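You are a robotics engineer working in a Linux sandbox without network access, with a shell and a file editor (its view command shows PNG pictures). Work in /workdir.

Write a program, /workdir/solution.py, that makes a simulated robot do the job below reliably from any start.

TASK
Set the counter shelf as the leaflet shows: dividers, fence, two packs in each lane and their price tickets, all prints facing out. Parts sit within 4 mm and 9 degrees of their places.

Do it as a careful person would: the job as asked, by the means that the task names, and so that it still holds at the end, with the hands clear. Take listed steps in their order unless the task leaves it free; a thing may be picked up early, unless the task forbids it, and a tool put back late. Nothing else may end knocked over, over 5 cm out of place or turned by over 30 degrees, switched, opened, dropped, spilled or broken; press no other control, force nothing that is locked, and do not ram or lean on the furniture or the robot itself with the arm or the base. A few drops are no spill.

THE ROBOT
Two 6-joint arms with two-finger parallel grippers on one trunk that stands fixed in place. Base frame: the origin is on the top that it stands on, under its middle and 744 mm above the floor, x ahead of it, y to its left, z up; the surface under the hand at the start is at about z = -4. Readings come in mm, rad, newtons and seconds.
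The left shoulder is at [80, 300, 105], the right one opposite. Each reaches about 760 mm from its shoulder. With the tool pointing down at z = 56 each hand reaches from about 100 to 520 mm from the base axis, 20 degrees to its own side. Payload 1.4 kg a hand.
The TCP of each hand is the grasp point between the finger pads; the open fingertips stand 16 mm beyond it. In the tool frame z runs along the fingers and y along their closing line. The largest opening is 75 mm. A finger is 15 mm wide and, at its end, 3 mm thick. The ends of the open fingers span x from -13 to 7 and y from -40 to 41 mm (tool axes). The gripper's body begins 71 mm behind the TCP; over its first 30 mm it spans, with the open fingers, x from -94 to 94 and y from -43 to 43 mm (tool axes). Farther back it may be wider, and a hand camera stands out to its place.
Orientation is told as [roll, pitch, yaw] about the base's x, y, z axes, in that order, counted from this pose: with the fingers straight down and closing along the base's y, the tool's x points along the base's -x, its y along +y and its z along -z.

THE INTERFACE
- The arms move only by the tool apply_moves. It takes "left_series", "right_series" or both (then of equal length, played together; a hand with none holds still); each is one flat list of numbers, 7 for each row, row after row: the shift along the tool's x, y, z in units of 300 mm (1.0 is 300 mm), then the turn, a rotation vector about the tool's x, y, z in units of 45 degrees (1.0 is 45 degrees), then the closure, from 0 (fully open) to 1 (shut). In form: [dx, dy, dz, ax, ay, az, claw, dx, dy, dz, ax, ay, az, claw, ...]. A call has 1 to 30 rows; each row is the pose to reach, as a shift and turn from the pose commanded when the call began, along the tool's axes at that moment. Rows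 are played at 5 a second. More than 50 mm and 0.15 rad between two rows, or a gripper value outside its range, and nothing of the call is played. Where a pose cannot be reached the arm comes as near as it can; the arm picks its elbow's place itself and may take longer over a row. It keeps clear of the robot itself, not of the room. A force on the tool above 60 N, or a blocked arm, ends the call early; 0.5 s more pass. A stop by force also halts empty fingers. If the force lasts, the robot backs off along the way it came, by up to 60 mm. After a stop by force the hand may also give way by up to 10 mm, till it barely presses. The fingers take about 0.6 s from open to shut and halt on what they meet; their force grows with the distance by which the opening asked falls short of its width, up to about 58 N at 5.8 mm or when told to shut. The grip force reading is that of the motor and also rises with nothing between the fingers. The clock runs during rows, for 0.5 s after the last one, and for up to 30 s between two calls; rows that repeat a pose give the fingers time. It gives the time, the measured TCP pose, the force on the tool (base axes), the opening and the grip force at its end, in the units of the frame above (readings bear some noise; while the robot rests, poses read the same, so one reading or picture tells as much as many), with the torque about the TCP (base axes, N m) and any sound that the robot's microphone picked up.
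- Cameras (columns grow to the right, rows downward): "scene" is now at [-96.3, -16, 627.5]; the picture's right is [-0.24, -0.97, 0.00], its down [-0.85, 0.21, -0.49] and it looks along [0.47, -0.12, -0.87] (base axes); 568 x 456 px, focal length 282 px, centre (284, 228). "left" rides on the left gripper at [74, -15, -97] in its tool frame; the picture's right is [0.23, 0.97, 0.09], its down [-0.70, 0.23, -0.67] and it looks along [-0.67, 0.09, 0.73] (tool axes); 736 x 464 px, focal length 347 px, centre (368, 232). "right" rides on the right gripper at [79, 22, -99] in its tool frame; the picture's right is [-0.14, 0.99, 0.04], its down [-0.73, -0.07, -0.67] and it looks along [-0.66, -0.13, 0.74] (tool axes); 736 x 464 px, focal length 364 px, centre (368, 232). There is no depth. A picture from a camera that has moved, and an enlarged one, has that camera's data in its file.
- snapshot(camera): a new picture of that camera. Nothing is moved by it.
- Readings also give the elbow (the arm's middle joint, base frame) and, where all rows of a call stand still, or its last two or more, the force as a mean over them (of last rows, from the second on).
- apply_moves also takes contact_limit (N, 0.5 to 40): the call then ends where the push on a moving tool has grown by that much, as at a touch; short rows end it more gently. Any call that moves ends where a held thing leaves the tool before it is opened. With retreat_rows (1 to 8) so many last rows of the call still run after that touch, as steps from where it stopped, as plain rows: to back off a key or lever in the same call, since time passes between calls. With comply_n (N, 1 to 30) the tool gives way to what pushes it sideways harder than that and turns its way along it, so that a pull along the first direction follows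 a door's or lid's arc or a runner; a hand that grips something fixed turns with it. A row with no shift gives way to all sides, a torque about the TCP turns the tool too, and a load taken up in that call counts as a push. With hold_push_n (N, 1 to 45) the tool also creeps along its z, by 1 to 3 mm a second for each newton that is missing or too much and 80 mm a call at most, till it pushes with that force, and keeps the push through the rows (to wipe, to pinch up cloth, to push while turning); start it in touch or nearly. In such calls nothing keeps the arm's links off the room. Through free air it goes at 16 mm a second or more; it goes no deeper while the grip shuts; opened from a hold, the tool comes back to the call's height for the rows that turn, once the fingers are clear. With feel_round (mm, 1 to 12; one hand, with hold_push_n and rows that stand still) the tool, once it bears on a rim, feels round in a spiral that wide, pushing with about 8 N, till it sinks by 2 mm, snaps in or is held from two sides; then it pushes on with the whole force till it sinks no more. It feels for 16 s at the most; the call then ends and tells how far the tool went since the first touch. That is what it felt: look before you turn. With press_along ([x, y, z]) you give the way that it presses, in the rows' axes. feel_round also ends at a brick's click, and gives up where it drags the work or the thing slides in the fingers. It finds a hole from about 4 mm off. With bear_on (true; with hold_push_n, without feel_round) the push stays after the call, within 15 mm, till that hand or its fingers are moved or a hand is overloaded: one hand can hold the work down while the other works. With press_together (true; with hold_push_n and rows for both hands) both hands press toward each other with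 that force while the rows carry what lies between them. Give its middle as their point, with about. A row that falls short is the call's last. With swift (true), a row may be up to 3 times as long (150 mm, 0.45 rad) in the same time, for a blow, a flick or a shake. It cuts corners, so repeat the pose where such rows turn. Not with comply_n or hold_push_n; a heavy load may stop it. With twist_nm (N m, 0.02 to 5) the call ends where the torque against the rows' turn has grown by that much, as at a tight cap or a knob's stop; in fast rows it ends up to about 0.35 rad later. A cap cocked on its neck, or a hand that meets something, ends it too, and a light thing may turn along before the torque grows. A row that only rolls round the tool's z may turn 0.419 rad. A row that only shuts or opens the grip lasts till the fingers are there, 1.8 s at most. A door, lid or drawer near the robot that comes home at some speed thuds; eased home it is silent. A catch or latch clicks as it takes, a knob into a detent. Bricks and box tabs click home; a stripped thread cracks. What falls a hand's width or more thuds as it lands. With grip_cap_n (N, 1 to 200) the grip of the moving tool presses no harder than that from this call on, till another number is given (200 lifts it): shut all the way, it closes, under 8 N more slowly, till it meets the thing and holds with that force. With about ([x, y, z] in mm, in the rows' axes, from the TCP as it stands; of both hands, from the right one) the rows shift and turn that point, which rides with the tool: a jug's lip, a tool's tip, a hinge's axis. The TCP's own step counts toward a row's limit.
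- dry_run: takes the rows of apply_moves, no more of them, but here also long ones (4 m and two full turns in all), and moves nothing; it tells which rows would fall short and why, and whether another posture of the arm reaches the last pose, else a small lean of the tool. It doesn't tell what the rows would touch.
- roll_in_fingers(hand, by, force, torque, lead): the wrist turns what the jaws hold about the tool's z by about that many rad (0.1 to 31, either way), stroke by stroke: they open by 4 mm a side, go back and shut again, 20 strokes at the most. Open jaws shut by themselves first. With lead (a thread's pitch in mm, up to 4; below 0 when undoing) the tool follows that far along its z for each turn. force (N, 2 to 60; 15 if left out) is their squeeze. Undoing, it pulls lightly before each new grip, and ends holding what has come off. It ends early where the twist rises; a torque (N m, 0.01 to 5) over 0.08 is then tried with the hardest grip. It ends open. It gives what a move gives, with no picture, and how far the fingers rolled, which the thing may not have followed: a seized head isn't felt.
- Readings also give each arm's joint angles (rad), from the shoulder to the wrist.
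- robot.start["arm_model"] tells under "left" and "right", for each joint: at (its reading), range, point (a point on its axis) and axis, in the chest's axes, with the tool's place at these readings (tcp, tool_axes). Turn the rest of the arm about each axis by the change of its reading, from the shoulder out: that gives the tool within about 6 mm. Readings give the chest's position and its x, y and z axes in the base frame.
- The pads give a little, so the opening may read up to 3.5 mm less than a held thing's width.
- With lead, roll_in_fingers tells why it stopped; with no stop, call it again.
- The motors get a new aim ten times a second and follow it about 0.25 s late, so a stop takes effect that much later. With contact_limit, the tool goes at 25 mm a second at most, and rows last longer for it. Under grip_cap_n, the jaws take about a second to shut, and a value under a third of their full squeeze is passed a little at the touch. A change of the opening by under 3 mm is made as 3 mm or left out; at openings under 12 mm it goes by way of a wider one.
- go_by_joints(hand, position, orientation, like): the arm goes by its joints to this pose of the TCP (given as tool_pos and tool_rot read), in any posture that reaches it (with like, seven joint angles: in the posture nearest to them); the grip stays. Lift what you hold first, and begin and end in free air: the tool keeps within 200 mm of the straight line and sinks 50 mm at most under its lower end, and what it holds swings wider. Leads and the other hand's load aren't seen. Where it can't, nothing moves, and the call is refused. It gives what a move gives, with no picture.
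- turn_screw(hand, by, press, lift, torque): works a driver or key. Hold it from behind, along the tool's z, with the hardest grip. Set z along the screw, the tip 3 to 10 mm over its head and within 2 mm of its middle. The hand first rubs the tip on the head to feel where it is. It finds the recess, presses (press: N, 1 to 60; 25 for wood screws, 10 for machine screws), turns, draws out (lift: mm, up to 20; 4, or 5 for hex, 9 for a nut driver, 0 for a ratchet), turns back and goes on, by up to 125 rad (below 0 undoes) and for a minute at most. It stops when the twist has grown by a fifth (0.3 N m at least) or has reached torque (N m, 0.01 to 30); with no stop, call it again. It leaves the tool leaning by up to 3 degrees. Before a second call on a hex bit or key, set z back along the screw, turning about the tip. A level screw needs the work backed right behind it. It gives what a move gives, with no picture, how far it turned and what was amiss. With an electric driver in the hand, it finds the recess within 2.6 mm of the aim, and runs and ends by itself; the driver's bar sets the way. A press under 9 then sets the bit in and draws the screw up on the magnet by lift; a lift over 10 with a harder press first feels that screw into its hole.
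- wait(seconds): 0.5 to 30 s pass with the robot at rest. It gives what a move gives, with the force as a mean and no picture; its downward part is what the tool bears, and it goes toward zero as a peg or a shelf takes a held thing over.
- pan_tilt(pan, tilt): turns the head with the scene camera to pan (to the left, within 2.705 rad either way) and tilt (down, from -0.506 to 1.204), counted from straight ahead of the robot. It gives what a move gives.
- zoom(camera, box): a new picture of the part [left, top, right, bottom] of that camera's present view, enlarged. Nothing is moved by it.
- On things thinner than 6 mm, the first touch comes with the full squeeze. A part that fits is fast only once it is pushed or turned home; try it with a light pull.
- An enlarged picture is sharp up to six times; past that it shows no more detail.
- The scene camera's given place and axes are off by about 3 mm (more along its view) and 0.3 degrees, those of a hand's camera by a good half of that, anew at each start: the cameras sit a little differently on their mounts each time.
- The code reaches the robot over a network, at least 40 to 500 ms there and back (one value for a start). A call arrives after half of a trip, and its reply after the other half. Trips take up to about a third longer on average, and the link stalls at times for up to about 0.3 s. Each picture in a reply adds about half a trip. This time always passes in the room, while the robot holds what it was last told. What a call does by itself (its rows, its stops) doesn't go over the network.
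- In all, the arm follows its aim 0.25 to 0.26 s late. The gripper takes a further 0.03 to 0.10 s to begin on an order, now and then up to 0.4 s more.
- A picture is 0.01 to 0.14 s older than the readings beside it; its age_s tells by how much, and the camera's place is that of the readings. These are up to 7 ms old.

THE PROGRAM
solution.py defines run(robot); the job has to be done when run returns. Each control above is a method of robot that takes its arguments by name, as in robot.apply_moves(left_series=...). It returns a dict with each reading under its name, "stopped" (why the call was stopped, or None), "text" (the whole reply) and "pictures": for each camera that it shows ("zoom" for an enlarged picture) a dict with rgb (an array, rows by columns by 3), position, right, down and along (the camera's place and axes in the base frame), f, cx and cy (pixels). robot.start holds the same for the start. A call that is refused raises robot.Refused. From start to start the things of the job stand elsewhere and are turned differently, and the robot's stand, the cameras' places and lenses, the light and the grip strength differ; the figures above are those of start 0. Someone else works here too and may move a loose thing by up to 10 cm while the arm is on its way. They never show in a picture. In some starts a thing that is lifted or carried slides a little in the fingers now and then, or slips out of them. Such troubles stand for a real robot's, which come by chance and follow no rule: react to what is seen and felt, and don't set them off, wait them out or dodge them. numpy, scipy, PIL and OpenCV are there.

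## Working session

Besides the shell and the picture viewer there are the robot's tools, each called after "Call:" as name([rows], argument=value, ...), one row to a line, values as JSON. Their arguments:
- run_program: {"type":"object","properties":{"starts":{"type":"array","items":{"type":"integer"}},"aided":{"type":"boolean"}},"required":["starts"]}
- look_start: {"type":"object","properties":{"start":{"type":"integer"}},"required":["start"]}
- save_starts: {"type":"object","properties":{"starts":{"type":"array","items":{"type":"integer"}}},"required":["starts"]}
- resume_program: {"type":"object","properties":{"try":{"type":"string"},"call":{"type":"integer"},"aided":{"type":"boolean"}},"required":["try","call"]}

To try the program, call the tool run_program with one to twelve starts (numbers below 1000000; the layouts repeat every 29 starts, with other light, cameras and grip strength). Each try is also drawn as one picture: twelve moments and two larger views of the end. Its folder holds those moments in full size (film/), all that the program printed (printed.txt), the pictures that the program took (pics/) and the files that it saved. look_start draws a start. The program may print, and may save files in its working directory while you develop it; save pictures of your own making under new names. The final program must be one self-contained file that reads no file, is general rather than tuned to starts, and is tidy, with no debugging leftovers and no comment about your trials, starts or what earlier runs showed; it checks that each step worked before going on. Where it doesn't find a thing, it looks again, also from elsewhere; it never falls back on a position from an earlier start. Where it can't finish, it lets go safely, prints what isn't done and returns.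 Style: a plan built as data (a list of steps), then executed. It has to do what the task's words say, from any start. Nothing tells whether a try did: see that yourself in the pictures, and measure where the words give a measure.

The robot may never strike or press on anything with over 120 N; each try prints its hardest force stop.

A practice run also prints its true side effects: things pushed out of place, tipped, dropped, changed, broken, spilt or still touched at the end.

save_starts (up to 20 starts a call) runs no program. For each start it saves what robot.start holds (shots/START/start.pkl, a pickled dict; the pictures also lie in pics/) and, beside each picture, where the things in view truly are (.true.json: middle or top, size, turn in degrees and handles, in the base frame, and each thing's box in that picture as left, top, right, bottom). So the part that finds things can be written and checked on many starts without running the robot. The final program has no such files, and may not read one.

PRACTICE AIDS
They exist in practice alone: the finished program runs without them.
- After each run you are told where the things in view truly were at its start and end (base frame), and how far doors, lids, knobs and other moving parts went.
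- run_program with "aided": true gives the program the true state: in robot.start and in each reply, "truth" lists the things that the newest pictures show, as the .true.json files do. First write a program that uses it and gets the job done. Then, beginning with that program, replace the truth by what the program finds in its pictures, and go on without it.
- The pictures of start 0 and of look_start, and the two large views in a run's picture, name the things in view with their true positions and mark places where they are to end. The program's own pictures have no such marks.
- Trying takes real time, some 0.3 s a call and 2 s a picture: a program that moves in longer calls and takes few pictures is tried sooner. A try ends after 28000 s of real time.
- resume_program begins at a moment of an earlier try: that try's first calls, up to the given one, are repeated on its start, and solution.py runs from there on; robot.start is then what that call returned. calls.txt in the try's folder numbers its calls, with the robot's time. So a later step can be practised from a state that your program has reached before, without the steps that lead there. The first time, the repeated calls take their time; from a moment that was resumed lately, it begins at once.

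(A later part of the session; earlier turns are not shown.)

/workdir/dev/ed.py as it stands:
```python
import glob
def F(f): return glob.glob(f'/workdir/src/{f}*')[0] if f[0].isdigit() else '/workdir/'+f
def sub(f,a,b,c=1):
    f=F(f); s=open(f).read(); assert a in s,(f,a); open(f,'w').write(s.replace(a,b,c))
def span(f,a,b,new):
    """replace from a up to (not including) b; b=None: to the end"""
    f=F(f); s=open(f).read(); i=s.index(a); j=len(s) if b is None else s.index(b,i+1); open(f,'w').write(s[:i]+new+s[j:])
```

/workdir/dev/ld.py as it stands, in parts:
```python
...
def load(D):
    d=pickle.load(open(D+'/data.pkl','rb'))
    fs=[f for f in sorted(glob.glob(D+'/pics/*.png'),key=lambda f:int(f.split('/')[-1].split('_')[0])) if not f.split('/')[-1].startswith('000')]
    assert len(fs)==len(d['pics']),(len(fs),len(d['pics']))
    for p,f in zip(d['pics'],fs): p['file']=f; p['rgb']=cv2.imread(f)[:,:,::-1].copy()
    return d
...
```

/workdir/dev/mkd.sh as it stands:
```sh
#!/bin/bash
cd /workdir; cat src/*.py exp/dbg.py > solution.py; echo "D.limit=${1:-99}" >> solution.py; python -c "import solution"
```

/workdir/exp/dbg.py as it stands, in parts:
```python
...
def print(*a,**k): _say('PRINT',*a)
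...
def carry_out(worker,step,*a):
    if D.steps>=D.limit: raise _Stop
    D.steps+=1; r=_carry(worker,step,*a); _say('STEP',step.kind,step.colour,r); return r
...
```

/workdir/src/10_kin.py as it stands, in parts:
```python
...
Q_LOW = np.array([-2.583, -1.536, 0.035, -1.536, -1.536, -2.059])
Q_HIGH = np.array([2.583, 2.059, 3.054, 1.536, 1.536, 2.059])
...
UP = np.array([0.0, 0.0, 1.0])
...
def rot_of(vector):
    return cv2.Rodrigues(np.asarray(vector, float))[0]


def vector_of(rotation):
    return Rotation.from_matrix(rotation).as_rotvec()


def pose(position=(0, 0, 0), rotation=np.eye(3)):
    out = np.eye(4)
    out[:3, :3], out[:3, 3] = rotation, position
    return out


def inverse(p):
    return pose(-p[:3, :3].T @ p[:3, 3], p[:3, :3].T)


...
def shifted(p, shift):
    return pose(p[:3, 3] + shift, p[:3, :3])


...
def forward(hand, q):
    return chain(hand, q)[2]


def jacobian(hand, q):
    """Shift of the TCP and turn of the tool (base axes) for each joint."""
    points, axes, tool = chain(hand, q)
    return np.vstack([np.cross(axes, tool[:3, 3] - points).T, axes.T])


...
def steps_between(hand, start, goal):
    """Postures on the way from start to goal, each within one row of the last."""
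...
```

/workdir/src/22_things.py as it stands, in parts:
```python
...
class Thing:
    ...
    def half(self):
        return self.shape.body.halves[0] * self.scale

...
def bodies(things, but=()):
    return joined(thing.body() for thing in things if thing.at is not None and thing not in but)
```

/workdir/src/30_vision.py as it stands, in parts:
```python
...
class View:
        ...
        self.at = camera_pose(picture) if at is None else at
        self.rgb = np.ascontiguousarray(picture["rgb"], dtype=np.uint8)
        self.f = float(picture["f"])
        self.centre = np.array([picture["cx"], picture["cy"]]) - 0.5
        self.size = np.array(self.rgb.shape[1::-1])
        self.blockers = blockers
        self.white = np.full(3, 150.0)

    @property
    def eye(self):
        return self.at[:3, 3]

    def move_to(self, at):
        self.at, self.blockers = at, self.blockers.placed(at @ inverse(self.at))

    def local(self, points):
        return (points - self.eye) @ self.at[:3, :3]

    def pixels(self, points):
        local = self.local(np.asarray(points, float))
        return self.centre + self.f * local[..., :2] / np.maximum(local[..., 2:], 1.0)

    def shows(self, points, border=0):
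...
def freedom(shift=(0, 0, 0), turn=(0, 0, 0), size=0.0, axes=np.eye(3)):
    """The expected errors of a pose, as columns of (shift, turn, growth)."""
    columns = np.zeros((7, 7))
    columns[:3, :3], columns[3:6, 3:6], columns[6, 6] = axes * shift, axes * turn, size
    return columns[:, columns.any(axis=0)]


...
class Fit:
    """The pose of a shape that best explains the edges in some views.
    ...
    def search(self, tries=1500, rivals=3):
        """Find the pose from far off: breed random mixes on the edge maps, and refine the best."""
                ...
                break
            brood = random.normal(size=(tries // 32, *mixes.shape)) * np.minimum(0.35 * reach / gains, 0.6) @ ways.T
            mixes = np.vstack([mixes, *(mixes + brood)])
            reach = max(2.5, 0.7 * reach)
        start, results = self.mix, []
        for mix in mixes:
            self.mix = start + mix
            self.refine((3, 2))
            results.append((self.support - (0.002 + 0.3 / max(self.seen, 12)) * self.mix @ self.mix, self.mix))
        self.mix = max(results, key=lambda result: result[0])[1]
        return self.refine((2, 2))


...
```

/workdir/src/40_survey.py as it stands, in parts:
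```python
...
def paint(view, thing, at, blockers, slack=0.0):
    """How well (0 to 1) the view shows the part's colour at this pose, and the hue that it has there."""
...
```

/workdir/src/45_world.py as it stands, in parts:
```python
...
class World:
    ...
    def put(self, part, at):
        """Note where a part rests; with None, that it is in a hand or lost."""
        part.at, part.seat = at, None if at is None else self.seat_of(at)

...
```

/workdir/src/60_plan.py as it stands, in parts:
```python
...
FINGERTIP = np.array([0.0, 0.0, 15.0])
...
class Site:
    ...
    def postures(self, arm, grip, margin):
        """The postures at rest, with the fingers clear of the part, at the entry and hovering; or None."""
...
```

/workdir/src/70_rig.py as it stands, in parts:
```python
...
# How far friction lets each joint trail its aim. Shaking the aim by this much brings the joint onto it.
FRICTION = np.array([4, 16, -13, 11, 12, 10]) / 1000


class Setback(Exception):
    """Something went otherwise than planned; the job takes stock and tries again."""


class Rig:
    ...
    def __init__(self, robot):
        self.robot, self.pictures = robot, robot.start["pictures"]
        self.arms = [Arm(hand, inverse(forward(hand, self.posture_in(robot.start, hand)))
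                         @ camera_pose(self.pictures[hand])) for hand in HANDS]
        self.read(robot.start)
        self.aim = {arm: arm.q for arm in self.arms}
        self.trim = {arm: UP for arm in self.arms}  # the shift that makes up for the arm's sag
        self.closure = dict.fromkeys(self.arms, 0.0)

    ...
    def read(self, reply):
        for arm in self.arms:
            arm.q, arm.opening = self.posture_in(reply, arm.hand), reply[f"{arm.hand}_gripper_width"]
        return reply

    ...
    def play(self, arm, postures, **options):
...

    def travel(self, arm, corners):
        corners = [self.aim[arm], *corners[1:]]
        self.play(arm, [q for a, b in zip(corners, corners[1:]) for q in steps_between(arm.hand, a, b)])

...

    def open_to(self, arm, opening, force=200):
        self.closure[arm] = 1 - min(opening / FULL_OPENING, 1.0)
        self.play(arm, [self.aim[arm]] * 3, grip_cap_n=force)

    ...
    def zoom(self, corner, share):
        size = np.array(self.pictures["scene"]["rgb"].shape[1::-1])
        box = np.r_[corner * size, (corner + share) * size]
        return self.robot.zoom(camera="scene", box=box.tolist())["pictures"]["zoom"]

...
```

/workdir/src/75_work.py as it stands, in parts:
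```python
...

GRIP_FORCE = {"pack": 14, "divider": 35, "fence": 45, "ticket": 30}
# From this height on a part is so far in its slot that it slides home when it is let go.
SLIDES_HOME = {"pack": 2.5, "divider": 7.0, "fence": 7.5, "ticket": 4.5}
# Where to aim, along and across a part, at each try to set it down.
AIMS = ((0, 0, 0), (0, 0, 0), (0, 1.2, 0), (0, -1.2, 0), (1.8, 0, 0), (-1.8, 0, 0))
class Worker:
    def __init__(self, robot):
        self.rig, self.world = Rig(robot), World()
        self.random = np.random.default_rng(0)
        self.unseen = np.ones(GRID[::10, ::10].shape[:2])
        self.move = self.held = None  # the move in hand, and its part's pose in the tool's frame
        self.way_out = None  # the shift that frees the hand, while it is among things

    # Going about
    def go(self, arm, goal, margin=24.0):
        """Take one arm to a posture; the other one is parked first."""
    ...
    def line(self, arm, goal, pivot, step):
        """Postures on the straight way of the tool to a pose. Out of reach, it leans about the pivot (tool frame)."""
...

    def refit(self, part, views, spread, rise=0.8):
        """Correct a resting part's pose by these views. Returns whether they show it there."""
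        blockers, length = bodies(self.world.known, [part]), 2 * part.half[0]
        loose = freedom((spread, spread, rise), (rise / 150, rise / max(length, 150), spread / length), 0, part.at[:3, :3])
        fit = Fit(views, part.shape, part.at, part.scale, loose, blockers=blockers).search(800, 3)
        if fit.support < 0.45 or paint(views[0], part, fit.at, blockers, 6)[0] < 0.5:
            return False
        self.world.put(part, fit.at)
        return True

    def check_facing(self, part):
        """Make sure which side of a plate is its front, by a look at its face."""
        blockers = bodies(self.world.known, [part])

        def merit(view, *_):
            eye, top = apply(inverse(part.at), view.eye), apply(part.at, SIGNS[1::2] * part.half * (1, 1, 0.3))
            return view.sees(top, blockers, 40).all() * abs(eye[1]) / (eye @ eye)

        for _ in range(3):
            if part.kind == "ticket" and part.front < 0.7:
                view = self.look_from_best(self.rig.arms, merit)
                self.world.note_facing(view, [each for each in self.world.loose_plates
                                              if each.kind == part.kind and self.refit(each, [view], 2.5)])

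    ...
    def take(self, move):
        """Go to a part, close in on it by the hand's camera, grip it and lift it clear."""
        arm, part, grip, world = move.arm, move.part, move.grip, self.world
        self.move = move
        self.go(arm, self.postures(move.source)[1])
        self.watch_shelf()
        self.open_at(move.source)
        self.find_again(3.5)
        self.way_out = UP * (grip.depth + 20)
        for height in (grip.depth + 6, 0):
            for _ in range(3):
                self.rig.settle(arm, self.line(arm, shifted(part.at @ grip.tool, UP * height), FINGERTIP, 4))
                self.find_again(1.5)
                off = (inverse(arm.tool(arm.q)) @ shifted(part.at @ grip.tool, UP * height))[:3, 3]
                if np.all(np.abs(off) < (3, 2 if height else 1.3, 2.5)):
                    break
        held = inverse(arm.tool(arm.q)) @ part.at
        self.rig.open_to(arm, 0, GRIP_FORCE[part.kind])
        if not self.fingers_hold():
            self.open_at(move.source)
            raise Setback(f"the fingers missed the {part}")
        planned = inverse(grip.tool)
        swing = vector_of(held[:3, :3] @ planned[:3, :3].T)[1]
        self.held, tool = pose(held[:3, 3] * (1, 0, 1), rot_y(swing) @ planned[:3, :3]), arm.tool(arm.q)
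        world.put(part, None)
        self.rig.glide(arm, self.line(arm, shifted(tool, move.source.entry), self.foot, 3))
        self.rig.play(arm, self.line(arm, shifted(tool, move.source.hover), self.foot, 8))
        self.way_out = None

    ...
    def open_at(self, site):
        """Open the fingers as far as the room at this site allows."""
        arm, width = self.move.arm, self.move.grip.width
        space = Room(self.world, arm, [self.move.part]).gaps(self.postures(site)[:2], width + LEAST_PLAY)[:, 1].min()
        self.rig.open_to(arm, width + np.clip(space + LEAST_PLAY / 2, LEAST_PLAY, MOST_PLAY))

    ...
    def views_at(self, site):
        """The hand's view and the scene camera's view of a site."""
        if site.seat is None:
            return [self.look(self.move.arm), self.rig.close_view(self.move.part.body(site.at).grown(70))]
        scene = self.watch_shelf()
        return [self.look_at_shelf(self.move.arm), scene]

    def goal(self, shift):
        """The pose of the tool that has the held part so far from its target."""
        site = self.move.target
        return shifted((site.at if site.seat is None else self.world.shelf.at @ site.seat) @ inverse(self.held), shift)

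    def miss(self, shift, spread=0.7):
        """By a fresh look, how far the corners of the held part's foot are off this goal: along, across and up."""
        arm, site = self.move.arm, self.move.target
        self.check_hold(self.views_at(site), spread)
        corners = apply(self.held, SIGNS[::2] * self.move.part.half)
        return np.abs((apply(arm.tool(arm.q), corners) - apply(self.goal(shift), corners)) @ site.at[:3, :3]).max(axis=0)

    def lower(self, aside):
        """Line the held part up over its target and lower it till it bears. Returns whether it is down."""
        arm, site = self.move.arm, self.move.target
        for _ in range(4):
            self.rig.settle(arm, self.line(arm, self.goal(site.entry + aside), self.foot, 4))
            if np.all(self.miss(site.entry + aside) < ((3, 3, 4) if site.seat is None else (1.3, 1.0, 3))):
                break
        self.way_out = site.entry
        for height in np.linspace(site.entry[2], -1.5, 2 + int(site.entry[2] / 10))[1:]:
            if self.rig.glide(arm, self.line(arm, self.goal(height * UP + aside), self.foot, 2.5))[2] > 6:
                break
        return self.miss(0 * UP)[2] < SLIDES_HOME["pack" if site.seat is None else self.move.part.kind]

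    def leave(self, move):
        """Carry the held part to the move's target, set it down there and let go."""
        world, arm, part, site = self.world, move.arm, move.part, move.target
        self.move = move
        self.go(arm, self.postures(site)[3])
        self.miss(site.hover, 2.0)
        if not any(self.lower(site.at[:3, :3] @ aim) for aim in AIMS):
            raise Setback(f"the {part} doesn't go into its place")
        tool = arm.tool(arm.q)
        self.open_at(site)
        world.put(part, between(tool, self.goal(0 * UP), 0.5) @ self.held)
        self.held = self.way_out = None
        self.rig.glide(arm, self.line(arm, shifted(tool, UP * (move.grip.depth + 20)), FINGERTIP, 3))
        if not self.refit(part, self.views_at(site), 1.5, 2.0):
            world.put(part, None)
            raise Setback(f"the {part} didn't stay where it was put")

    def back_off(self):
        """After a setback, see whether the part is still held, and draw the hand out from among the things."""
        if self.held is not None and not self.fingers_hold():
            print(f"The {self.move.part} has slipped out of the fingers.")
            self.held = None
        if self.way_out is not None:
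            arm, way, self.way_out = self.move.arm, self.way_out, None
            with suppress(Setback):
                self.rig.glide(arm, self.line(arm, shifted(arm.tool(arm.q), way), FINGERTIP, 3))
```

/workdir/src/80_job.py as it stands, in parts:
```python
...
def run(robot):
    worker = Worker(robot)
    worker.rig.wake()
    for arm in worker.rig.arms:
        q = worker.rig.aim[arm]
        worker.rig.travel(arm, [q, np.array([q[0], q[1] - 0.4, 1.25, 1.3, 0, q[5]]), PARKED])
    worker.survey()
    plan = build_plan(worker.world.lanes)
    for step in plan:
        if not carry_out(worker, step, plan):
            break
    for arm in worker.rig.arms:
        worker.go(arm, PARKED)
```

Call:
run_program(starts=[9,16], aided=true)

```text
start 9: the program ran to its end; ended at 267 s after 78 calls; force stops 0; side effects: none; picture: runs/023_start9/film.png
truly, at the start (base frame, mm): counter shelf middle [335.0, -23.0, 62.0], turned -95.0 degrees; shelf divider middle [276.0, 288.0, 27.0], turned -90.0 degrees; shelf divider middle [265.0, 246.0, 27.0], turned -96.0 degrees; shelf divider middle [266.0, 223.0, 27.0], turned -92.0 degrees; front fence middle [222.0, 10.0, 21.0], turned -92.0 degrees; tape pack middle [157.0, 104.0, 37.0], turned -153.0 degrees; tape pack middle [437.0, -260.0, 37.0], turned 141.0 degrees; red price ticket middle [228.0, -291.0, 21.0], turned -82.0 degrees; crayon box middle [493.0, 145.0, 45.0], turned -103.0 degrees; crayon box middle [330.0, -345.0, 45.0], turned -101.0 degrees; yellow price ticket middle [276.0, -225.0, 21.0], turned -92.0 degrees; chalk box middle [370.0, 405.0, 41.0], turned -169.0 degrees; chalk box middle [308.0, 348.0, 41.0], turned 25.0 degrees; blue price ticket middle [239.0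, -206.0, 21.0], turned -104.0 degrees; glue stick pack middle [472.0, -67.0, 43.0], turned -81.0 degrees; glue stick pack middle [143.0, -28.0, 43.0], turned -178.0 degrees
truly, at the end (base frame, mm): counter shelf middle [335.0, -23.0, 62.0], turned -95.0 degrees; tape pack middle [437.0, -260.0, 37.0], turned 141.0 degrees; crayon box middle [493.0, 145.0, 45.0], turned -103.0 degrees; crayon box middle [330.0, -345.0, 45.0], turned -101.0 degrees; chalk box middle [370.0, 405.0, 41.0], turned -169.0 degrees; chalk box middle [308.0, 348.0, 41.0], turned 25.0 degrees; glue stick pack middle [472.0, -67.0, 43.0], turned -81.0 degrees; leaflet middle [622.0, -21.0, 126.0], turned -91.0 degrees

start 16: the program ran to its end; ended at 244 s after 78 calls; force stops 0; side effects: none; picture: runs/023_start16/film.png
truly, at the start (base frame, mm): counter shelf middle [373.0, 41.0, 59.0], turned -71.0 degrees; shelf divider middle [330.0, 353.0, 27.0], turned -102.0 degrees; shelf divider middle [334.0, 324.0, 27.0], turned -111.0 degrees; shelf divider middle [300.0, 299.0, 27.0], turned -111.0 degrees; front fence middle [234.0, 75.0, 21.0], turned -102.0 degrees; tape pack middle [183.0, 117.0, 36.0], turned -103.0 degrees; tape pack middle [248.0, -285.0, 36.0], turned -173.0 degrees; red price ticket middle [194.0, -144.0, 21.0], turned -102.0 degrees; crayon box middle [353.0, -272.0, 44.0], turned 49.0 degrees; crayon box middle [237.0, 396.0, 44.0], turned 72.0 degrees; yellow price ticket middle [197.0, -228.0, 21.0], turned -87.0 degrees; chalk box middle [447.0, 289.0, 40.0], turned 168.0 degrees; chalk box middle [296.0, -165.0, 40.0], turned 60.0 degrees; blue price ticket middle [225.0, -142.0, 21.0], turned -85.0 degrees; glue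 stick pack middle [423.0, 408.0, 42.0], turned 95.0 degrees; glue stick pack middle [419.0, -383.0, 42.0], turned -60.0 degrees
truly, at the end (base frame, mm): counter shelf middle [373.0, 41.0, 59.0], turned -71.0 degrees; shelf divider middle [330.0, 353.0, 27.0], turned -102.0 degrees; shelf divider middle [334.0, 324.0, 27.0], turned -111.0 degrees; shelf divider middle [300.0, 299.0, 27.0], turned -111.0 degrees; crayon box middle [353.0, -272.0, 44.0], turned 49.0 degrees; chalk box middle [447.0, 289.0, 40.0], turned 168.0 degrees; glue stick pack middle [423.0, 408.0, 42.0], turned 95.0 degrees; glue stick pack middle [419.0, -383.0, 42.0], turned -60.0 degrees; leaflet middle [632.0, 4.0, 131.0], turned -103.0 degrees
```

```bash
cd /workdir && cat > dev/d6.py <<'E'
import pickle,glob,sys,numpy as np
sys.path.insert(0,'/workdir'); import solution as S
np.set_printoptions(precision=1,suppress=True,linewidth=200)
for f in sorted(glob.glob('runs/'+sys.argv[1]+'/d.pkl')):
    d=pickle.load(open(f,'rb')); print(f)
    for i in range(0,len(d),6):
        g=d[i:i+6]; e=np.array([x[4]-x[2] for x in g])*1000; s=np.array([x[3] for x in g])[:,None]
        c=np.array([(S.forward('left',x[4])-S.forward('left',x[2]))[:3,3] for x in g])
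        print(' ',g[0][0],'lag',(-(e*s).mean(0)).round().astype(int),'mean',e.mean(0).round().astype(int),'mm',c.mean(0),c.std(0))
E
python dev/d6.py '023*'
```

```text
runs/023_start16/d.pkl
  0 lag [ 4 15 -1  9 12  9] mean [-1  2  1  1  0  1] mm [ 0.1 -0.2 -1.5] [1.4 3.8 7.4]
  A lag [ 1  2  6 -2  2  1] mean [1 1 3 0 1 1] mm [-0.1  0.7 -1.1] [0.4 0.9 2.5]
  B lag [ 2 -1 -2  1  2 -1] mean [ 1 -2  9 -2  0  0] mm [-0.8  0.5 -1.8] [0.5 1.1 2.5]
  C lag [ 0 -1  5 -4 -1 -1] mean [ 1  0  5 -2  0 -1] mm [ 0.   0.4 -1.1] [0.5 0.8 1.2]
  D lag [ 1  0 -3  2  0  1] mean [ 0 -3 13 -5  1 -1] mm [-0.7  0.5 -2.1] [0.7 1.1 1.3]
  E lag [1 0 1 0 1 0] mean [ 1 -2 10 -4 -1 -1] mm [-0.4  0.4 -1.8] [0.6 1.1 2.2]
  0 lag [ 2  5  9 11  9 10] mean [-1 -2  1  5  0 -1] mm [-1.   0.  -0.8] [2.9 2.4 5.7]
  A lag [1 0 2 3 1 0] mean [ 1 -2  2  3 -1 -1] mm [-1.   0.2 -0.4] [0.9 0.5 1.2]
  B lag [-1  3 -1  3  2  0] mean [ 2 -4  2  4  0 -1] mm [-1.4  0.7 -0.4] [0.6 0.3 0.7]
  C lag [ 0 -1 -1  0  1  1] mean [ 0 -5  1  4  0  0] mm [-1.5  0.3  0.3] [0.1 0.5 0.5]
  D lag [ 2 -1 -1  4  0 -1] mean [ 2 -4  0  7 -1 -1] mm [-1.7  0.7  0.2] [0.9 0.7 0.8]
  E lag [ 0 -1  1  2  1  1] mean [ 2 -3 -2  8 -1 -1] mm [-1.7  0.6  0.4] [0.9 0.6 1.1]
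runs/023_start9/d.pkl
  0 lag [ 4 11  9  4  9  7] mean [-1  1  5  1  0  1] mm [-0.5 -0.3 -2.3] [0.8 3.1 8. ]
  A lag [ 2  2  3 -1  0 -1] mean [ 1  1  6 -2  0  0] mm [ 0.1  0.2 -2.2] [0.9 0.7 3. ]
  B lag [ 0  1 -3  2 -1 -1] mean [ 0  1  7 -2  0 -1] mm [-0.5  0.4 -2.5] [0.5 0.5 2. ]
  C lag [ 1  1 -1  0  0  0] mean [ 0 -3  8 -4 -1  0] mm [-0.4  0.1 -1.2] [0.4 0.9 2. ]
  D lag [ 2 -2 -2  1  0  0] mean [ 0 -2 10 -4 -1  0] mm [-0.8 -0.  -2. ] [0.7 1.2 2.1]
  E lag [ 1  3 -2  2  1  1] mean [ 0 -3  6 -3  1  0] mm [-0.4  0.3 -0.2] [0.6 1.  1.6]
  0 lag [ 5  6  8 11  6  5] mean [ 2 -3  3  4 -2 -1] mm [-1.2  0.6 -1. ] [2.6 2.5 5.5]
  A lag [1 0 0 3 0 0] mean [ 2 -2  3  4 -2 -2] mm [-1.4  0.5 -1. ] [0.8 0.5 1. ]
  B lag [ 1  0  0  1 -2 -1] mean [ 4 -4  2  3 -3 -3] mm [-1.2  1.  -0.3] [0.3 0.6 0.4]
  C lag [0 1 0 1 1 0] mean [ 3 -2 -1  6 -3 -3] mm [-1.2  0.6  0.1] [0.5 0.6 0.7]
  D lag [ 0  1  0  1 -1  0] mean [ 2 -5 -1  5 -1 -2] mm [-1.3  0.8  0.7] [0.4 0.3 0.4]
  E lag [-1 -1  1  1  3  2] mean [ 2 -3  0  7  0 -1] mm [-1.8  0.9 -0.1] [0.5 0.3 0.7]
```

```bash
cd /workdir && cat > dev/d7.py <<'E'
import pickle,glob,sys,numpy as np,math
sys.path.insert(0,'/workdir'); from solution import *
np.set_printoptions(precision=1,suppress=True,linewidth=200)
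for f in sorted(glob.glob('runs/02[13]*/d.pkl')):
    d=pickle.load(open(f,'rb')); print(f)
    def e6(A,B): return np.r_[(A-B)[:3,3],1000*vector_of(A[:3,:3]@B[:3,:3].T)]
    obs=np.array([e6(forward('left',x[4]),forward('left',x[2])) for x in d])
    C=forward('left',d[0][2]); pr=[np.zeros(6)]
    for a,b in zip(d,d[1:]):
        st=inverse(forward('left',a[2]))@forward('left',b[2])
        C=C@pose(np.round(st[:3,3]/300,3)*300,rot_of(np.round(vector_of(st[:3,:3])*4/math.pi,3)*math.pi/4)); pr.append(e6(C,forward('left',b[2])))
    pr=np.array(pr); n=len(d)//4
    for i in range(4): print('  ',obs[i*n:i*n+n].mean(0),pr[i*n:i*n+n].mean(0))
E
python dev/d7.py
```

```text
runs/021_start16/d.pkl
   [-0.2  0.6 -1.5  1.9  5.   0.5] [ 0.  -0.  -0.1  0.3 -0.9  0.1]
   [-0.4  0.2 -1.4  2.1  4.6 -0.5] [-0.6  0.  -0.3 -0.4 -2.3  0.9]
   [-0.1  0.3 -0.7  1.6  3.   0.6] [-1.2 -0.2 -0.9  0.4 -2.2  1.2]
   [-0.4  0.3 -0.5  1.5  2.5 -0.2] [-1.4  0.1 -1.   0.6 -3.1  1.7]
runs/021_start22/d.pkl
   [ 0.   0.6 -1.7  2.2  4.6 -0. ] [ 0.  -0.  -0.1  0.3 -0.9  0.1]
   [ 0.   0.3 -1.5  2.1  4.5 -0.2] [-0.6  0.  -0.3 -0.4 -2.3  0.9]
   [-0.   0.2 -0.5  1.1  1.9  0.8] [-1.2 -0.2 -0.9  0.4 -2.2  1.2]
   [-0.   0.2 -0.2  0.5  1.8  0.2] [-1.4  0.1 -1.   0.6 -3.1  1.7]
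runs/021_start5/d.pkl
   [-0.   0.3 -1.6  1.8  5.3 -0.2] [ 0.  -0.  -0.1  0.3 -0.9  0.1]
   [-0.1  0.  -1.7  2.3  5.1  0.4] [-0.6  0.  -0.3 -0.4 -2.3  0.9]
   [-0.2  0.2 -0.4  0.6  2.1  0.4] [-1.2 -0.2 -0.9  0.4 -2.2  1.2]
   [-0.1  0.3 -0.5  1.5  2.2  0.9] [-1.4  0.1 -1.   0.6 -3.1  1.7]
runs/021_start9/d.pkl
   [-0.1  0.2 -1.4  1.4  3.9 -0.8] [ 0.  -0.  -0.1  0.3 -0.9  0.1]
   [-0.3 -0.1 -1.3  2.1  4.3 -1. ] [-0.6  0.  -0.3 -0.4 -2.3  0.9]
   [-0.2  0.1 -0.7  0.6  3.8 -0.9] [-1.2 -0.2 -0.9  0.4 -2.2  1.2]
   [-0.3  0.  -0.6  0.6  3.2 -1. ] [-1.4  0.1 -1.   0.6 -3.1  1.7]
runs/023_start16/d.pkl
   [-0.2  0.3 -1.5  1.1  4.   1.2] [-0.6  0.5  0.9 -0.1 -0.  -0.1]
   [-0.4  0.5 -1.7  1.2  3.4 -0. ] [-1.7  1.6  2.8 -0.1 -0.  -0.1]
   [-1.1  0.3 -0.5  0.6  3.  -0.7] [-1.8  2.3  4.6 -0.4 -0.1  0.2]
   [-1.6  0.5  0.3  0.4  2.   0.2] [-0.7  2.9  6.3 -0.4 -0.1  0.2]
runs/023_start9/d.pkl
   [-0.3  0.1 -2.3  1.6  5.9  0.1] [-0.6  0.5  0.9 -0.1 -0.  -0.1]
   [-0.5  0.1 -1.1  0.4  2.2 -0.3] [-1.7  1.6  2.8 -0.1 -0.  -0.1]
   [-1.3  0.7 -0.8  0.2  3.4 -0.2] [-1.8  2.3  4.6 -0.4 -0.1  0.2]
   [-1.4  0.8  0.2  0.6  2.4  0.2] [-0.7  2.9  6.3 -0.4 -0.1  0.2]
```

```bash
cd /workdir && PYTHONPATH=dev python - <<'E'
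from ed import *
sub('70',"FRICTION = np.array([4, 16, -13, 11, 12, 10]) / 1000\n","""FRICTION = np.array([4, 18, -14, 11, 12, 10]) / 1000
# How far each joint gives under a torque, in rad for each N mm.
COMPLIANCE = 1e-3 / np.array([80, 80, 80, 25, 25, 25])
""")
sub('70',"        self.trim = {arm: UP for arm in self.arms}  # the shift that makes up for the arm's sag\n",
"""        self.trim = {arm: np.array([0, 0, 0.3]) for arm in self.arms}  # a shift in x and y, and a lift in N
""")
span('70',"    def travel(","    def open_to",'''    def trimmed(self, arm, q):
        """The aim that brings the arm to this posture in spite of its sag."""
        rates, (x, y, lift) = jacobian(arm.hand, q), self.trim[arm]
        shift = np.linalg.lstsq(rates, [x, y, 0, 0, 0, 0], rcond=None)[0].clip(-0.04, 0.04)
        return (q + shift + COMPLIANCE * rates[2] * lift).clip(Q_LOW, Q_HIGH)

    def follow(self, arm, postures):
        self.play(arm, [self.trimmed(arm, q) for q in postures])

    def travel(self, arm, corners):
        corners = [self.aim[arm], *corners[1:]]
        self.follow(arm, [q for a, b in zip(corners, corners[1:]) for q in steps_between(arm.hand, a, b)])

    def glide(self, arm, postures):
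        """Go slowly through these postures, shaking off the joints' friction. Returns how far off the last it rests."""
        strengths = np.r_[np.ones(len(postures)), np.linspace(1.5, 0.45, 8), 0]
        shakes = np.outer(strengths * (-1.0) ** np.arange(len(strengths)), FRICTION)
        self.follow(arm, [*postures, *[postures[-1]] * 9] + shakes)
        return (arm.tool(arm.q) - arm.tool(postures[-1]))[:3, 3]

    def settle(self, arm, postures):
        """Glide through free air, and learn from how far off the arm came to rest."""
        off = self.glide(arm, postures)
        if np.any(np.abs(off) > (8, 8, 18)):
            raise Setback(f"something holds the {arm.hand} arm back")
        steady = 0.8 * off - 0.5 * off.clip((-1, -1, -2), (1, 1, 2))
        give = COMPLIANCE @ jacobian(arm.hand, arm.q)[2] ** 2
        self.trim[arm] = (self.trim[arm] - steady / (1, 1, give)).clip((-5, -5, -1), (5, 5, 4))

''')
sub('75','''"ticket": 30}
''','''"ticket": 30}
WEIGHT = {"pack": 0.9, "divider": 0.2, "fence": 0.4, "ticket": 0.1}
''')
sub('75','''        world.put(part, None)
        self.rig.glide(arm, self.line(arm, shifted(tool, move.source.entry), self.foot, 3))
        self.rig.play(arm, self.line(''','''        world.put(part, None)
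        self.rig.bear(arm, WEIGHT[part.kind])
        self.rig.settle(arm, self.line(arm, shifted(tool, move.source.entry), self.foot, 3))
        self.rig.follow(arm, self.line(''')
sub('70',"    def open_to(",'''    def bear(self, arm, weight):
        self.trim[arm][2] = EMPTY_LIFT + weight

    def open_to(''')
sub('70',"np.array([0, 0, 0.3])","UP * EMPTY_LIFT")
sub('70',"\n\nclass Setback","EMPTY_LIFT = 0.3\n\n\nclass Setback")
span('75',"    def lower(","    def back_off",'''    def lower(self, aside):
        """Line the held part up over its target and lower it till it bears. Returns whether it is down."""
        arm, site = self.move.arm, self.move.target
        kind = "pack" if site.seat is None else self.move.part.kind
        for _ in range(4):
            self.rig.settle(arm, self.line(arm, self.goal(site.entry + aside), self.foot, 4))
            if np.all(self.miss(site.entry + aside) < ((1.8, 1.8, 5) if kind == "pack" else (1.3, 1.0, 4))):
                break
        self.way_out = site.entry
        for height in (*np.linspace(site.entry[2], -2, 2 + int(site.entry[2] / 11))[1:], -5):
            lag = self.rig.glide(arm, self.line(arm, self.goal(height * UP + aside), self.foot, 2.5))[2]
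            if lag > 7 or height + lag < 1.2:
                break
        return self.miss(0 * UP)[2] < SLIDES_HOME[kind]

    def leave(self, move):
        """Carry the held part to the move's target, set it down there and let go."""
        world, arm, part, site = self.world, move.arm, move.part, move.target
        self.move = move
        self.go(arm, self.postures(site)[3])
        self.miss(site.hover, 2.0)
        if not any(self.lower(site.at[:3, :3] @ aim) for aim in AIMS):
            raise Setback(f"the {part} doesn't go into its place")
        tool = arm.tool(arm.q)
        self.open_at(site)
        guesses = self.goal(0 * UP) @ self.held, tool @ self.held
        self.held = self.way_out = None
        self.rig.bear(arm, 0)
        world.put(part, guesses[0])
        self.rig.glide(arm, self.line(arm, shifted(tool, UP * (move.grip.depth + 20)), FINGERTIP, 3))
        if not self.refit(part, self.views_at(site), 1.5, guesses):
            world.put(part, None)
            raise Setback(f"the {part} didn't stay where it was put")

''')
span('75',"    def refit(","    def check_facing",'''    def refit(self, part, views, spread, guesses=()):
        """Correct a resting part's pose by these views. Returns whether they show it there."""
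        blockers = bodies(self.world.known, [part])
        loose = freedom((spread, spread, 0.8), (0.005, 0.005, spread / 2 / part.half[0]))
        fit = max((Fit(views, part.shape, at, part.scale, loose, blockers=blockers).search(800, 3)
                   for at in guesses or [part.at]), key=lambda each: each.merit)
        if fit.support < 0.45 or paint(views[0], part, fit.at, blockers, 6)[0] < 0.5:
            return False
        self.world.put(part, fit.at)
        return True

''')
sub('30',"(self.support - (0.002 + 0.3 / max(self.seen, 12)) * self.mix @ self.mix, self.mix)","(self.merit, self.mix)")
sub('30','''    @property
    def scale(self):''','''    @property
    def merit(self):
        """The support, less something for how far the fit has strayed."""
        return self.support - (0.002 + 0.3 / max(self.seen, 12)) * self.mix @ self.mix

    @property
    def scale(self):''')
sub('75',"            self.held = None\n        if self.way_out","            self.held = None\n            self.rig.bear(self.move.arm, 0)\n        if self.way_out")
sub('80',"""        if not carry_out(worker, step, plan):
            break""","""        if not carry_out(worker, step, plan) and worker.held is not None:
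            break""")
E
dev/mkd.sh
```

```text
(no output)
```

Call:
run_program(starts=[16,9,22], aided=true)

```text
start 16: the program ran to its end; ended at 2005 s after 1251 calls; force stops 0; side effects: none; picture: runs/024_start16/film.png
truly, at the start (base frame, mm): counter shelf middle [373.0, 41.0, 59.0], turned -71.0 degrees; shelf divider middle [330.0, 353.0, 27.0], turned -102.0 degrees; shelf divider middle [334.0, 324.0, 27.0], turned -111.0 degrees; shelf divider middle [300.0, 299.0, 27.0], turned -111.0 degrees; front fence middle [234.0, 75.0, 21.0], turned -102.0 degrees; tape pack middle [183.0, 117.0, 36.0], turned -103.0 degrees; tape pack middle [248.0, -285.0, 36.0], turned -173.0 degrees; red price ticket middle [194.0, -144.0, 21.0], turned -102.0 degrees; crayon box middle [353.0, -272.0, 44.0], turned 49.0 degrees; crayon box middle [237.0, 396.0, 44.0], turned 72.0 degrees; yellow price ticket middle [197.0, -228.0, 21.0], turned -87.0 degrees; chalk box middle [447.0, 289.0, 40.0], turned 168.0 degrees; chalk box middle [296.0, -165.0, 40.0], turned 60.0 degrees; blue price ticket middle [225.0, -142.0, 21.0], turned -85.0 degrees; glue stick pack middle [423.0, 408.0, 42.0], turned 95.0 degrees; glue stick pack middle [419.0, -383.0, 42.0], turned -60.0 degrees
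truly, at the end (base frame, mm): counter shelf middle [372.0, 41.0, 59.0], turned -71.0 degrees; shelf divider middle [393.0, 48.0, 36.0], turned -71.0 degrees; shelf divider middle [413.0, -12.0, 36.0], turned -71.0 degrees; shelf divider middle [371.0, 107.0, 36.0], turned -72.0 degrees; front fence middle [347.0, 34.0, 31.0], turned -71.0 degrees; tape pack middle [380.0, 144.0, 51.0], turned -72.0 degrees; tape pack middle [341.0, 130.0, 51.0], turned -72.0 degrees; red price ticket middle [290.0, 114.0, 31.0], turned -71.0 degrees; crayon box middle [402.0, 85.0, 58.0], turned -71.0 degrees; crayon box middle [362.0, 72.0, 58.0], turned -71.0 degrees; yellow price ticket middle [311.0, 54.0, 31.0], turned -71.0 degrees; chalk box middle [421.0, 25.0, 55.0], turned -71.0 degrees; chalk box middle [383.0, 10.0, 55.0], turned -71.0 degrees; blue price ticket middle [331.0, -6.0, 31.0], turned -71.0 degrees; glue stick pack middle [403.0, -48.0, 57.0], turned -71.0 degrees; glue stick pack middle [442.0, -35.0, 57.0], turned -71.0 degrees
cpu 133 calls 1247
judge 15 ['orange ticket None']

start 9: the program ran to its end; ended at 1962 s after 919 calls; force stops 0; side effects: none; picture: runs/024_start9/film.png
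truly, at the start (base frame, mm): counter shelf middle [335.0, -23.0, 62.0], turned -95.0 degrees; shelf divider middle [276.0, 288.0, 27.0], turned -90.0 degrees; shelf divider middle [265.0, 246.0, 27.0], turned -96.0 degrees; shelf divider middle [266.0, 223.0, 27.0], turned -92.0 degrees; front fence middle [222.0, 10.0, 21.0], turned -92.0 degrees; tape pack middle [157.0, 104.0, 37.0], turned -153.0 degrees; tape pack middle [437.0, -260.0, 37.0], turned 141.0 degrees; red price ticket middle [228.0, -291.0, 21.0], turned -82.0 degrees; crayon box middle [493.0, 145.0, 45.0], turned -103.0 degrees; crayon box middle [330.0, -345.0, 45.0], turned -101.0 degrees; yellow price ticket middle [276.0, -225.0, 21.0], turned -92.0 degrees; chalk box middle [370.0, 405.0, 41.0], turned -169.0 degrees; chalk box middle [308.0, 348.0, 41.0], turned 25.0 degrees; blue price ticket middle [239.0, -206.0, 21.0], turned -104.0 degrees; glue stick pack middle [472.0, -67.0, 43.0], turned -81.0 degrees; glue stick pack middle [143.0, -28.0, 43.0], turned -178.0 degrees
truly, at the end (base frame, mm): counter shelf middle [336.0, -23.0, 62.0], turned -95.0 degrees; shelf divider middle [358.0, -26.0, 37.0], turned -96.0 degrees; shelf divider middle [352.0, -93.0, 37.0], turned -96.0 degrees; shelf divider middle [365.0, 43.0, 37.0], turned -96.0 degrees; front fence middle [307.0, -21.0, 31.0], turned -95.0 degrees; tape pack middle [391.0, 74.0, 53.0], turned -96.0 degrees; tape pack middle [348.0, 79.0, 53.0], turned -95.0 degrees; red price ticket middle [287.0, 84.0, 31.0], turned -95.0 degrees; crayon box middle [341.0, 11.0, 61.0], turned -96.0 degrees; crayon box middle [385.0, 6.0, 61.0], turned -96.0 degrees; yellow price ticket middle [280.0, 17.0, 31.0], turned -96.0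 degrees; chalk box middle [378.0, -64.0, 57.0], turned -95.0 degrees; chalk box middle [335.0, -58.0, 57.0], turned -96.0 degrees; blue price ticket middle [274.0, -51.0, 31.0], turned -96.0 degrees; glue stick pack middle [327.0, -125.0, 59.0], turned -96.0 degrees; glue stick pack middle [372.0, -131.0, 59.0], turned -96.0 degrees
cpu 95 calls 915
judge 15 ['orange ticket None']

start 22: the program ran to its end; ended at 2076 s after 1032 calls; force stops 0; side effects: none; picture: runs/024_start22/film.png
truly, at the start (base frame, mm): counter shelf middle [293.0, 113.0, 56.0], turned -95.0 degrees; shelf divider middle [265.0, 386.0, 22.0], turned -99.0 degrees; shelf divider middle [257.0, 351.0, 22.0], turned -96.0 degrees; shelf divider middle [244.0, 312.0, 22.0], turned -90.0 degrees; front fence middle [192.0, 78.0, 17.0], turned -94.0 degrees; tape pack middle [496.0, 366.0, 32.0], turned 70.0 degrees; tape pack middle [233.0, 490.0, 32.0], turned 162.0 degrees; red price ticket middle [229.0, -136.0, 17.0], turned 86.0 degrees; crayon box middle [407.0, 275.0, 39.0], turned -147.0 degrees; crayon box middle [508.0, -256.0, 39.0], turned 96.0 degrees; yellow price ticket middle [197.0, -208.0, 17.0], turned 92.0 degrees; chalk box middle [386.0, -275.0, 36.0], turned -25.0 degrees; chalk box middle [70.0, -144.0, 36.0], turned 159.0 degrees; blue price ticket middle [175.0, -141.0, 17.0], turned 86.0 degrees; glue stick pack middle [408.0, 155.0, 38.0], turned -23.0 degrees; glue stick pack middle [414.0, 60.0, 38.0], turned 112.0 degrees
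truly, at the end (base frame, mm): counter shelf middle [295.0, 113.0, 56.0], turned -95.0 degrees; shelf divider middle [322.0, 176.0, 32.0], turned -95.0 degrees; shelf divider middle [317.0, 111.0, 32.0], turned -95.0 degrees; shelf divider middle [311.0, 46.0, 32.0], turned -95.0 degrees; front fence middle [268.0, 116.0, 26.0], turned -95.0 degrees; tape pack middle [306.0, 211.0, 47.0], turned -95.0 degrees; tape pack middle [345.0, 205.0, 47.0], turned -95.0 degrees; red price ticket middle [248.0, 214.0, 26.0], turned -95.0 degrees; crayon box middle [339.0, 141.0, 55.0], turned -96.0 degrees; crayon box middle [300.0, 145.0, 55.0], turned -95.0 degrees; yellow price ticket middle [242.0, 150.0, 26.0], turned -95.0 degrees; chalk box middle [294.0, 81.0, 51.0], turned -95.0 degrees; chalk box middle [336.0, 76.0, 51.0], turned -95.0 degrees; blue price ticket middle [236.0, 86.0, 26.0], turned -95.0 degrees; glue stick pack middle [286.0, 14.0, 53.0], turned -95.0 degrees; glue stick pack middle [329.0, 11.0, 53.0], turned -95.0 degrees
cpu 117 calls 1028
judge 15 ['orange ticket None']
```

```bash
cd /workdir; cat > dev/sum.py <<'E'
import sys,glob,re,json,numpy as np
for d in sorted(glob.glob('/workdir/runs/'+sys.argv[1]),key=lambda d:(d.split('_')[-2],int(d.split('start')[-1]))):
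    L=open(d+'/log.txt').read().splitlines(); o=[]
    J=[np.array([float(v) for v in re.search(r'array\(\[(.*?)\]',l).group(1).split(',')]) for l in L if 'JUDGE' in l and 'array' in l]
    print(d.split('/')[-1],'steps',sum('STEP' in l and 'True' in l for l in L),'relays',sum("'relay'" in l for l in L),'worst',round(max(map(np.linalg.norm,J),default=0),1))
    last=None
    for l in L:
        if re.search('PRINT|STOPPED|SOUND|STEP.*False|Error|EVENT',l):
            t=re.sub(r'^ *\d+ ','',l).replace('PRINT ','').replace('Setback: ','')[:130]; m=t.split(' ',1)[-1]
            if m==last: o[-1]+=' +'
            else: o.append(t)
            last=m
    if o: print('   '+' | '.join(o[:int(sys.argv[2]) if len(sys.argv)>2 else 14]))
E
python dev/sum.py '024*' 30; grep -h JUDGE runs/024*/log.txt | grep pack | awk '{$1=$2=$3="";print}' | tr -s ' ' | sed 's/array//; s/True//' | paste - - - -; python - <<'E'
import cv2,glob,numpy as np
ims=[cv2.imread(sorted(glob.glob(f'/workdir/runs/024_start{s}/pics/*zoom.png'),key=lambda f:int(f.split('/')[-1].split('_')[0]))[-1]) for s in (16,9,22)]
cv2.imwrite('/workdir/v/a.png',np.hstack(ims))
E
du -sh runs/024*; df -h /workdir | tail -1
```

```text
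024_start9 steps 16 relays 2 worst 3.3
   c186 the red pack faces the other way. | c349 the orange pack faces the other way. | c542 something holds the right arm back. | c581 the orange pack faces the other way.
024_start16 steps 15 relays 3 worst 2.3
   c269 the fence is not where it was. | c338 no fence is to be seen. + | c393 STEP fence None False
024_start22 steps 16 relays 9 worst 2.7
   c425 the orange pack faces the other way. | c586 the yellow pack faces the other way. | c718 the blue pack faces the other way.
 red pack (([0.2, 0.6, 1. ]), -1.0, 0) 	 blue pack (([-0.6, 0.6, 1. ]), 0.0, 0) 	 orange pack (([-0.4, 0.9, 1. ]), 0.0, 0) 	 yellow pack (([-0.2, 2.2, 0.5]), 0.0, 0) 
 red pack (([ 0.8, -0.8, 1. ]), -1.0, 0) 	 blue pack (([ 1.2, -0.2, 1. ]), 0.0, 0) 	 orange pack (([-0.8, -0.1, 1. ]), 0.0, 0) 	 yellow pack (([-0.9, 0.2, 0.5]), 0.0, 0) 
 red pack (([1.5, 0.2, 0.7]), 0.0, 0) 	 blue pack (([0.8, 2.5, 0.7]), 0.0, 0) 	 orange pack (([1.1, 1.2, 0.7]), 0.0, 0) 	 yellow pack (([ 0.8, -0.2, 0.7]), -1.0, 0) 
 red pack (([-1.1, 1.9, 0.7]), 0.0, 0) 	 blue pack (([-0.5, 1.3, 0.7]), 0.0, 0) 	 orange pack (([ 1.9, -0.8, 0.7]), 0.0, 0) 	 yellow pack (([0.2, 1.7, 0.7]), 0.0, 0) 
 red pack (([1.4, 2.5, 0.9]), -1.0, 0) 	 blue pack (([2.9, 1.5, 0.4]), 0.0, 0) 	 orange pack (([1.6, 1.4, 0.4]), -1.0, 0) 	 yellow pack (([1.1, 2.4, 0.4]), -1.0, 0) 
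 red pack (([0.2, 2.6, 0.9]), 0.0, 0) 	 blue pack (([0.7, 1.6, 0.4]), -1.0, 0) 	 orange pack (([-0.5, -0.6, 0.4]), -1.0, 0) 	 yellow pack (([-0. , 1.5, 0.4]), -1.0, 0) 
282M	runs/024_start16
268M	runs/024_start22
202M	runs/024_start9
/dev/vda        252G  3.9G   78G   5% /
```

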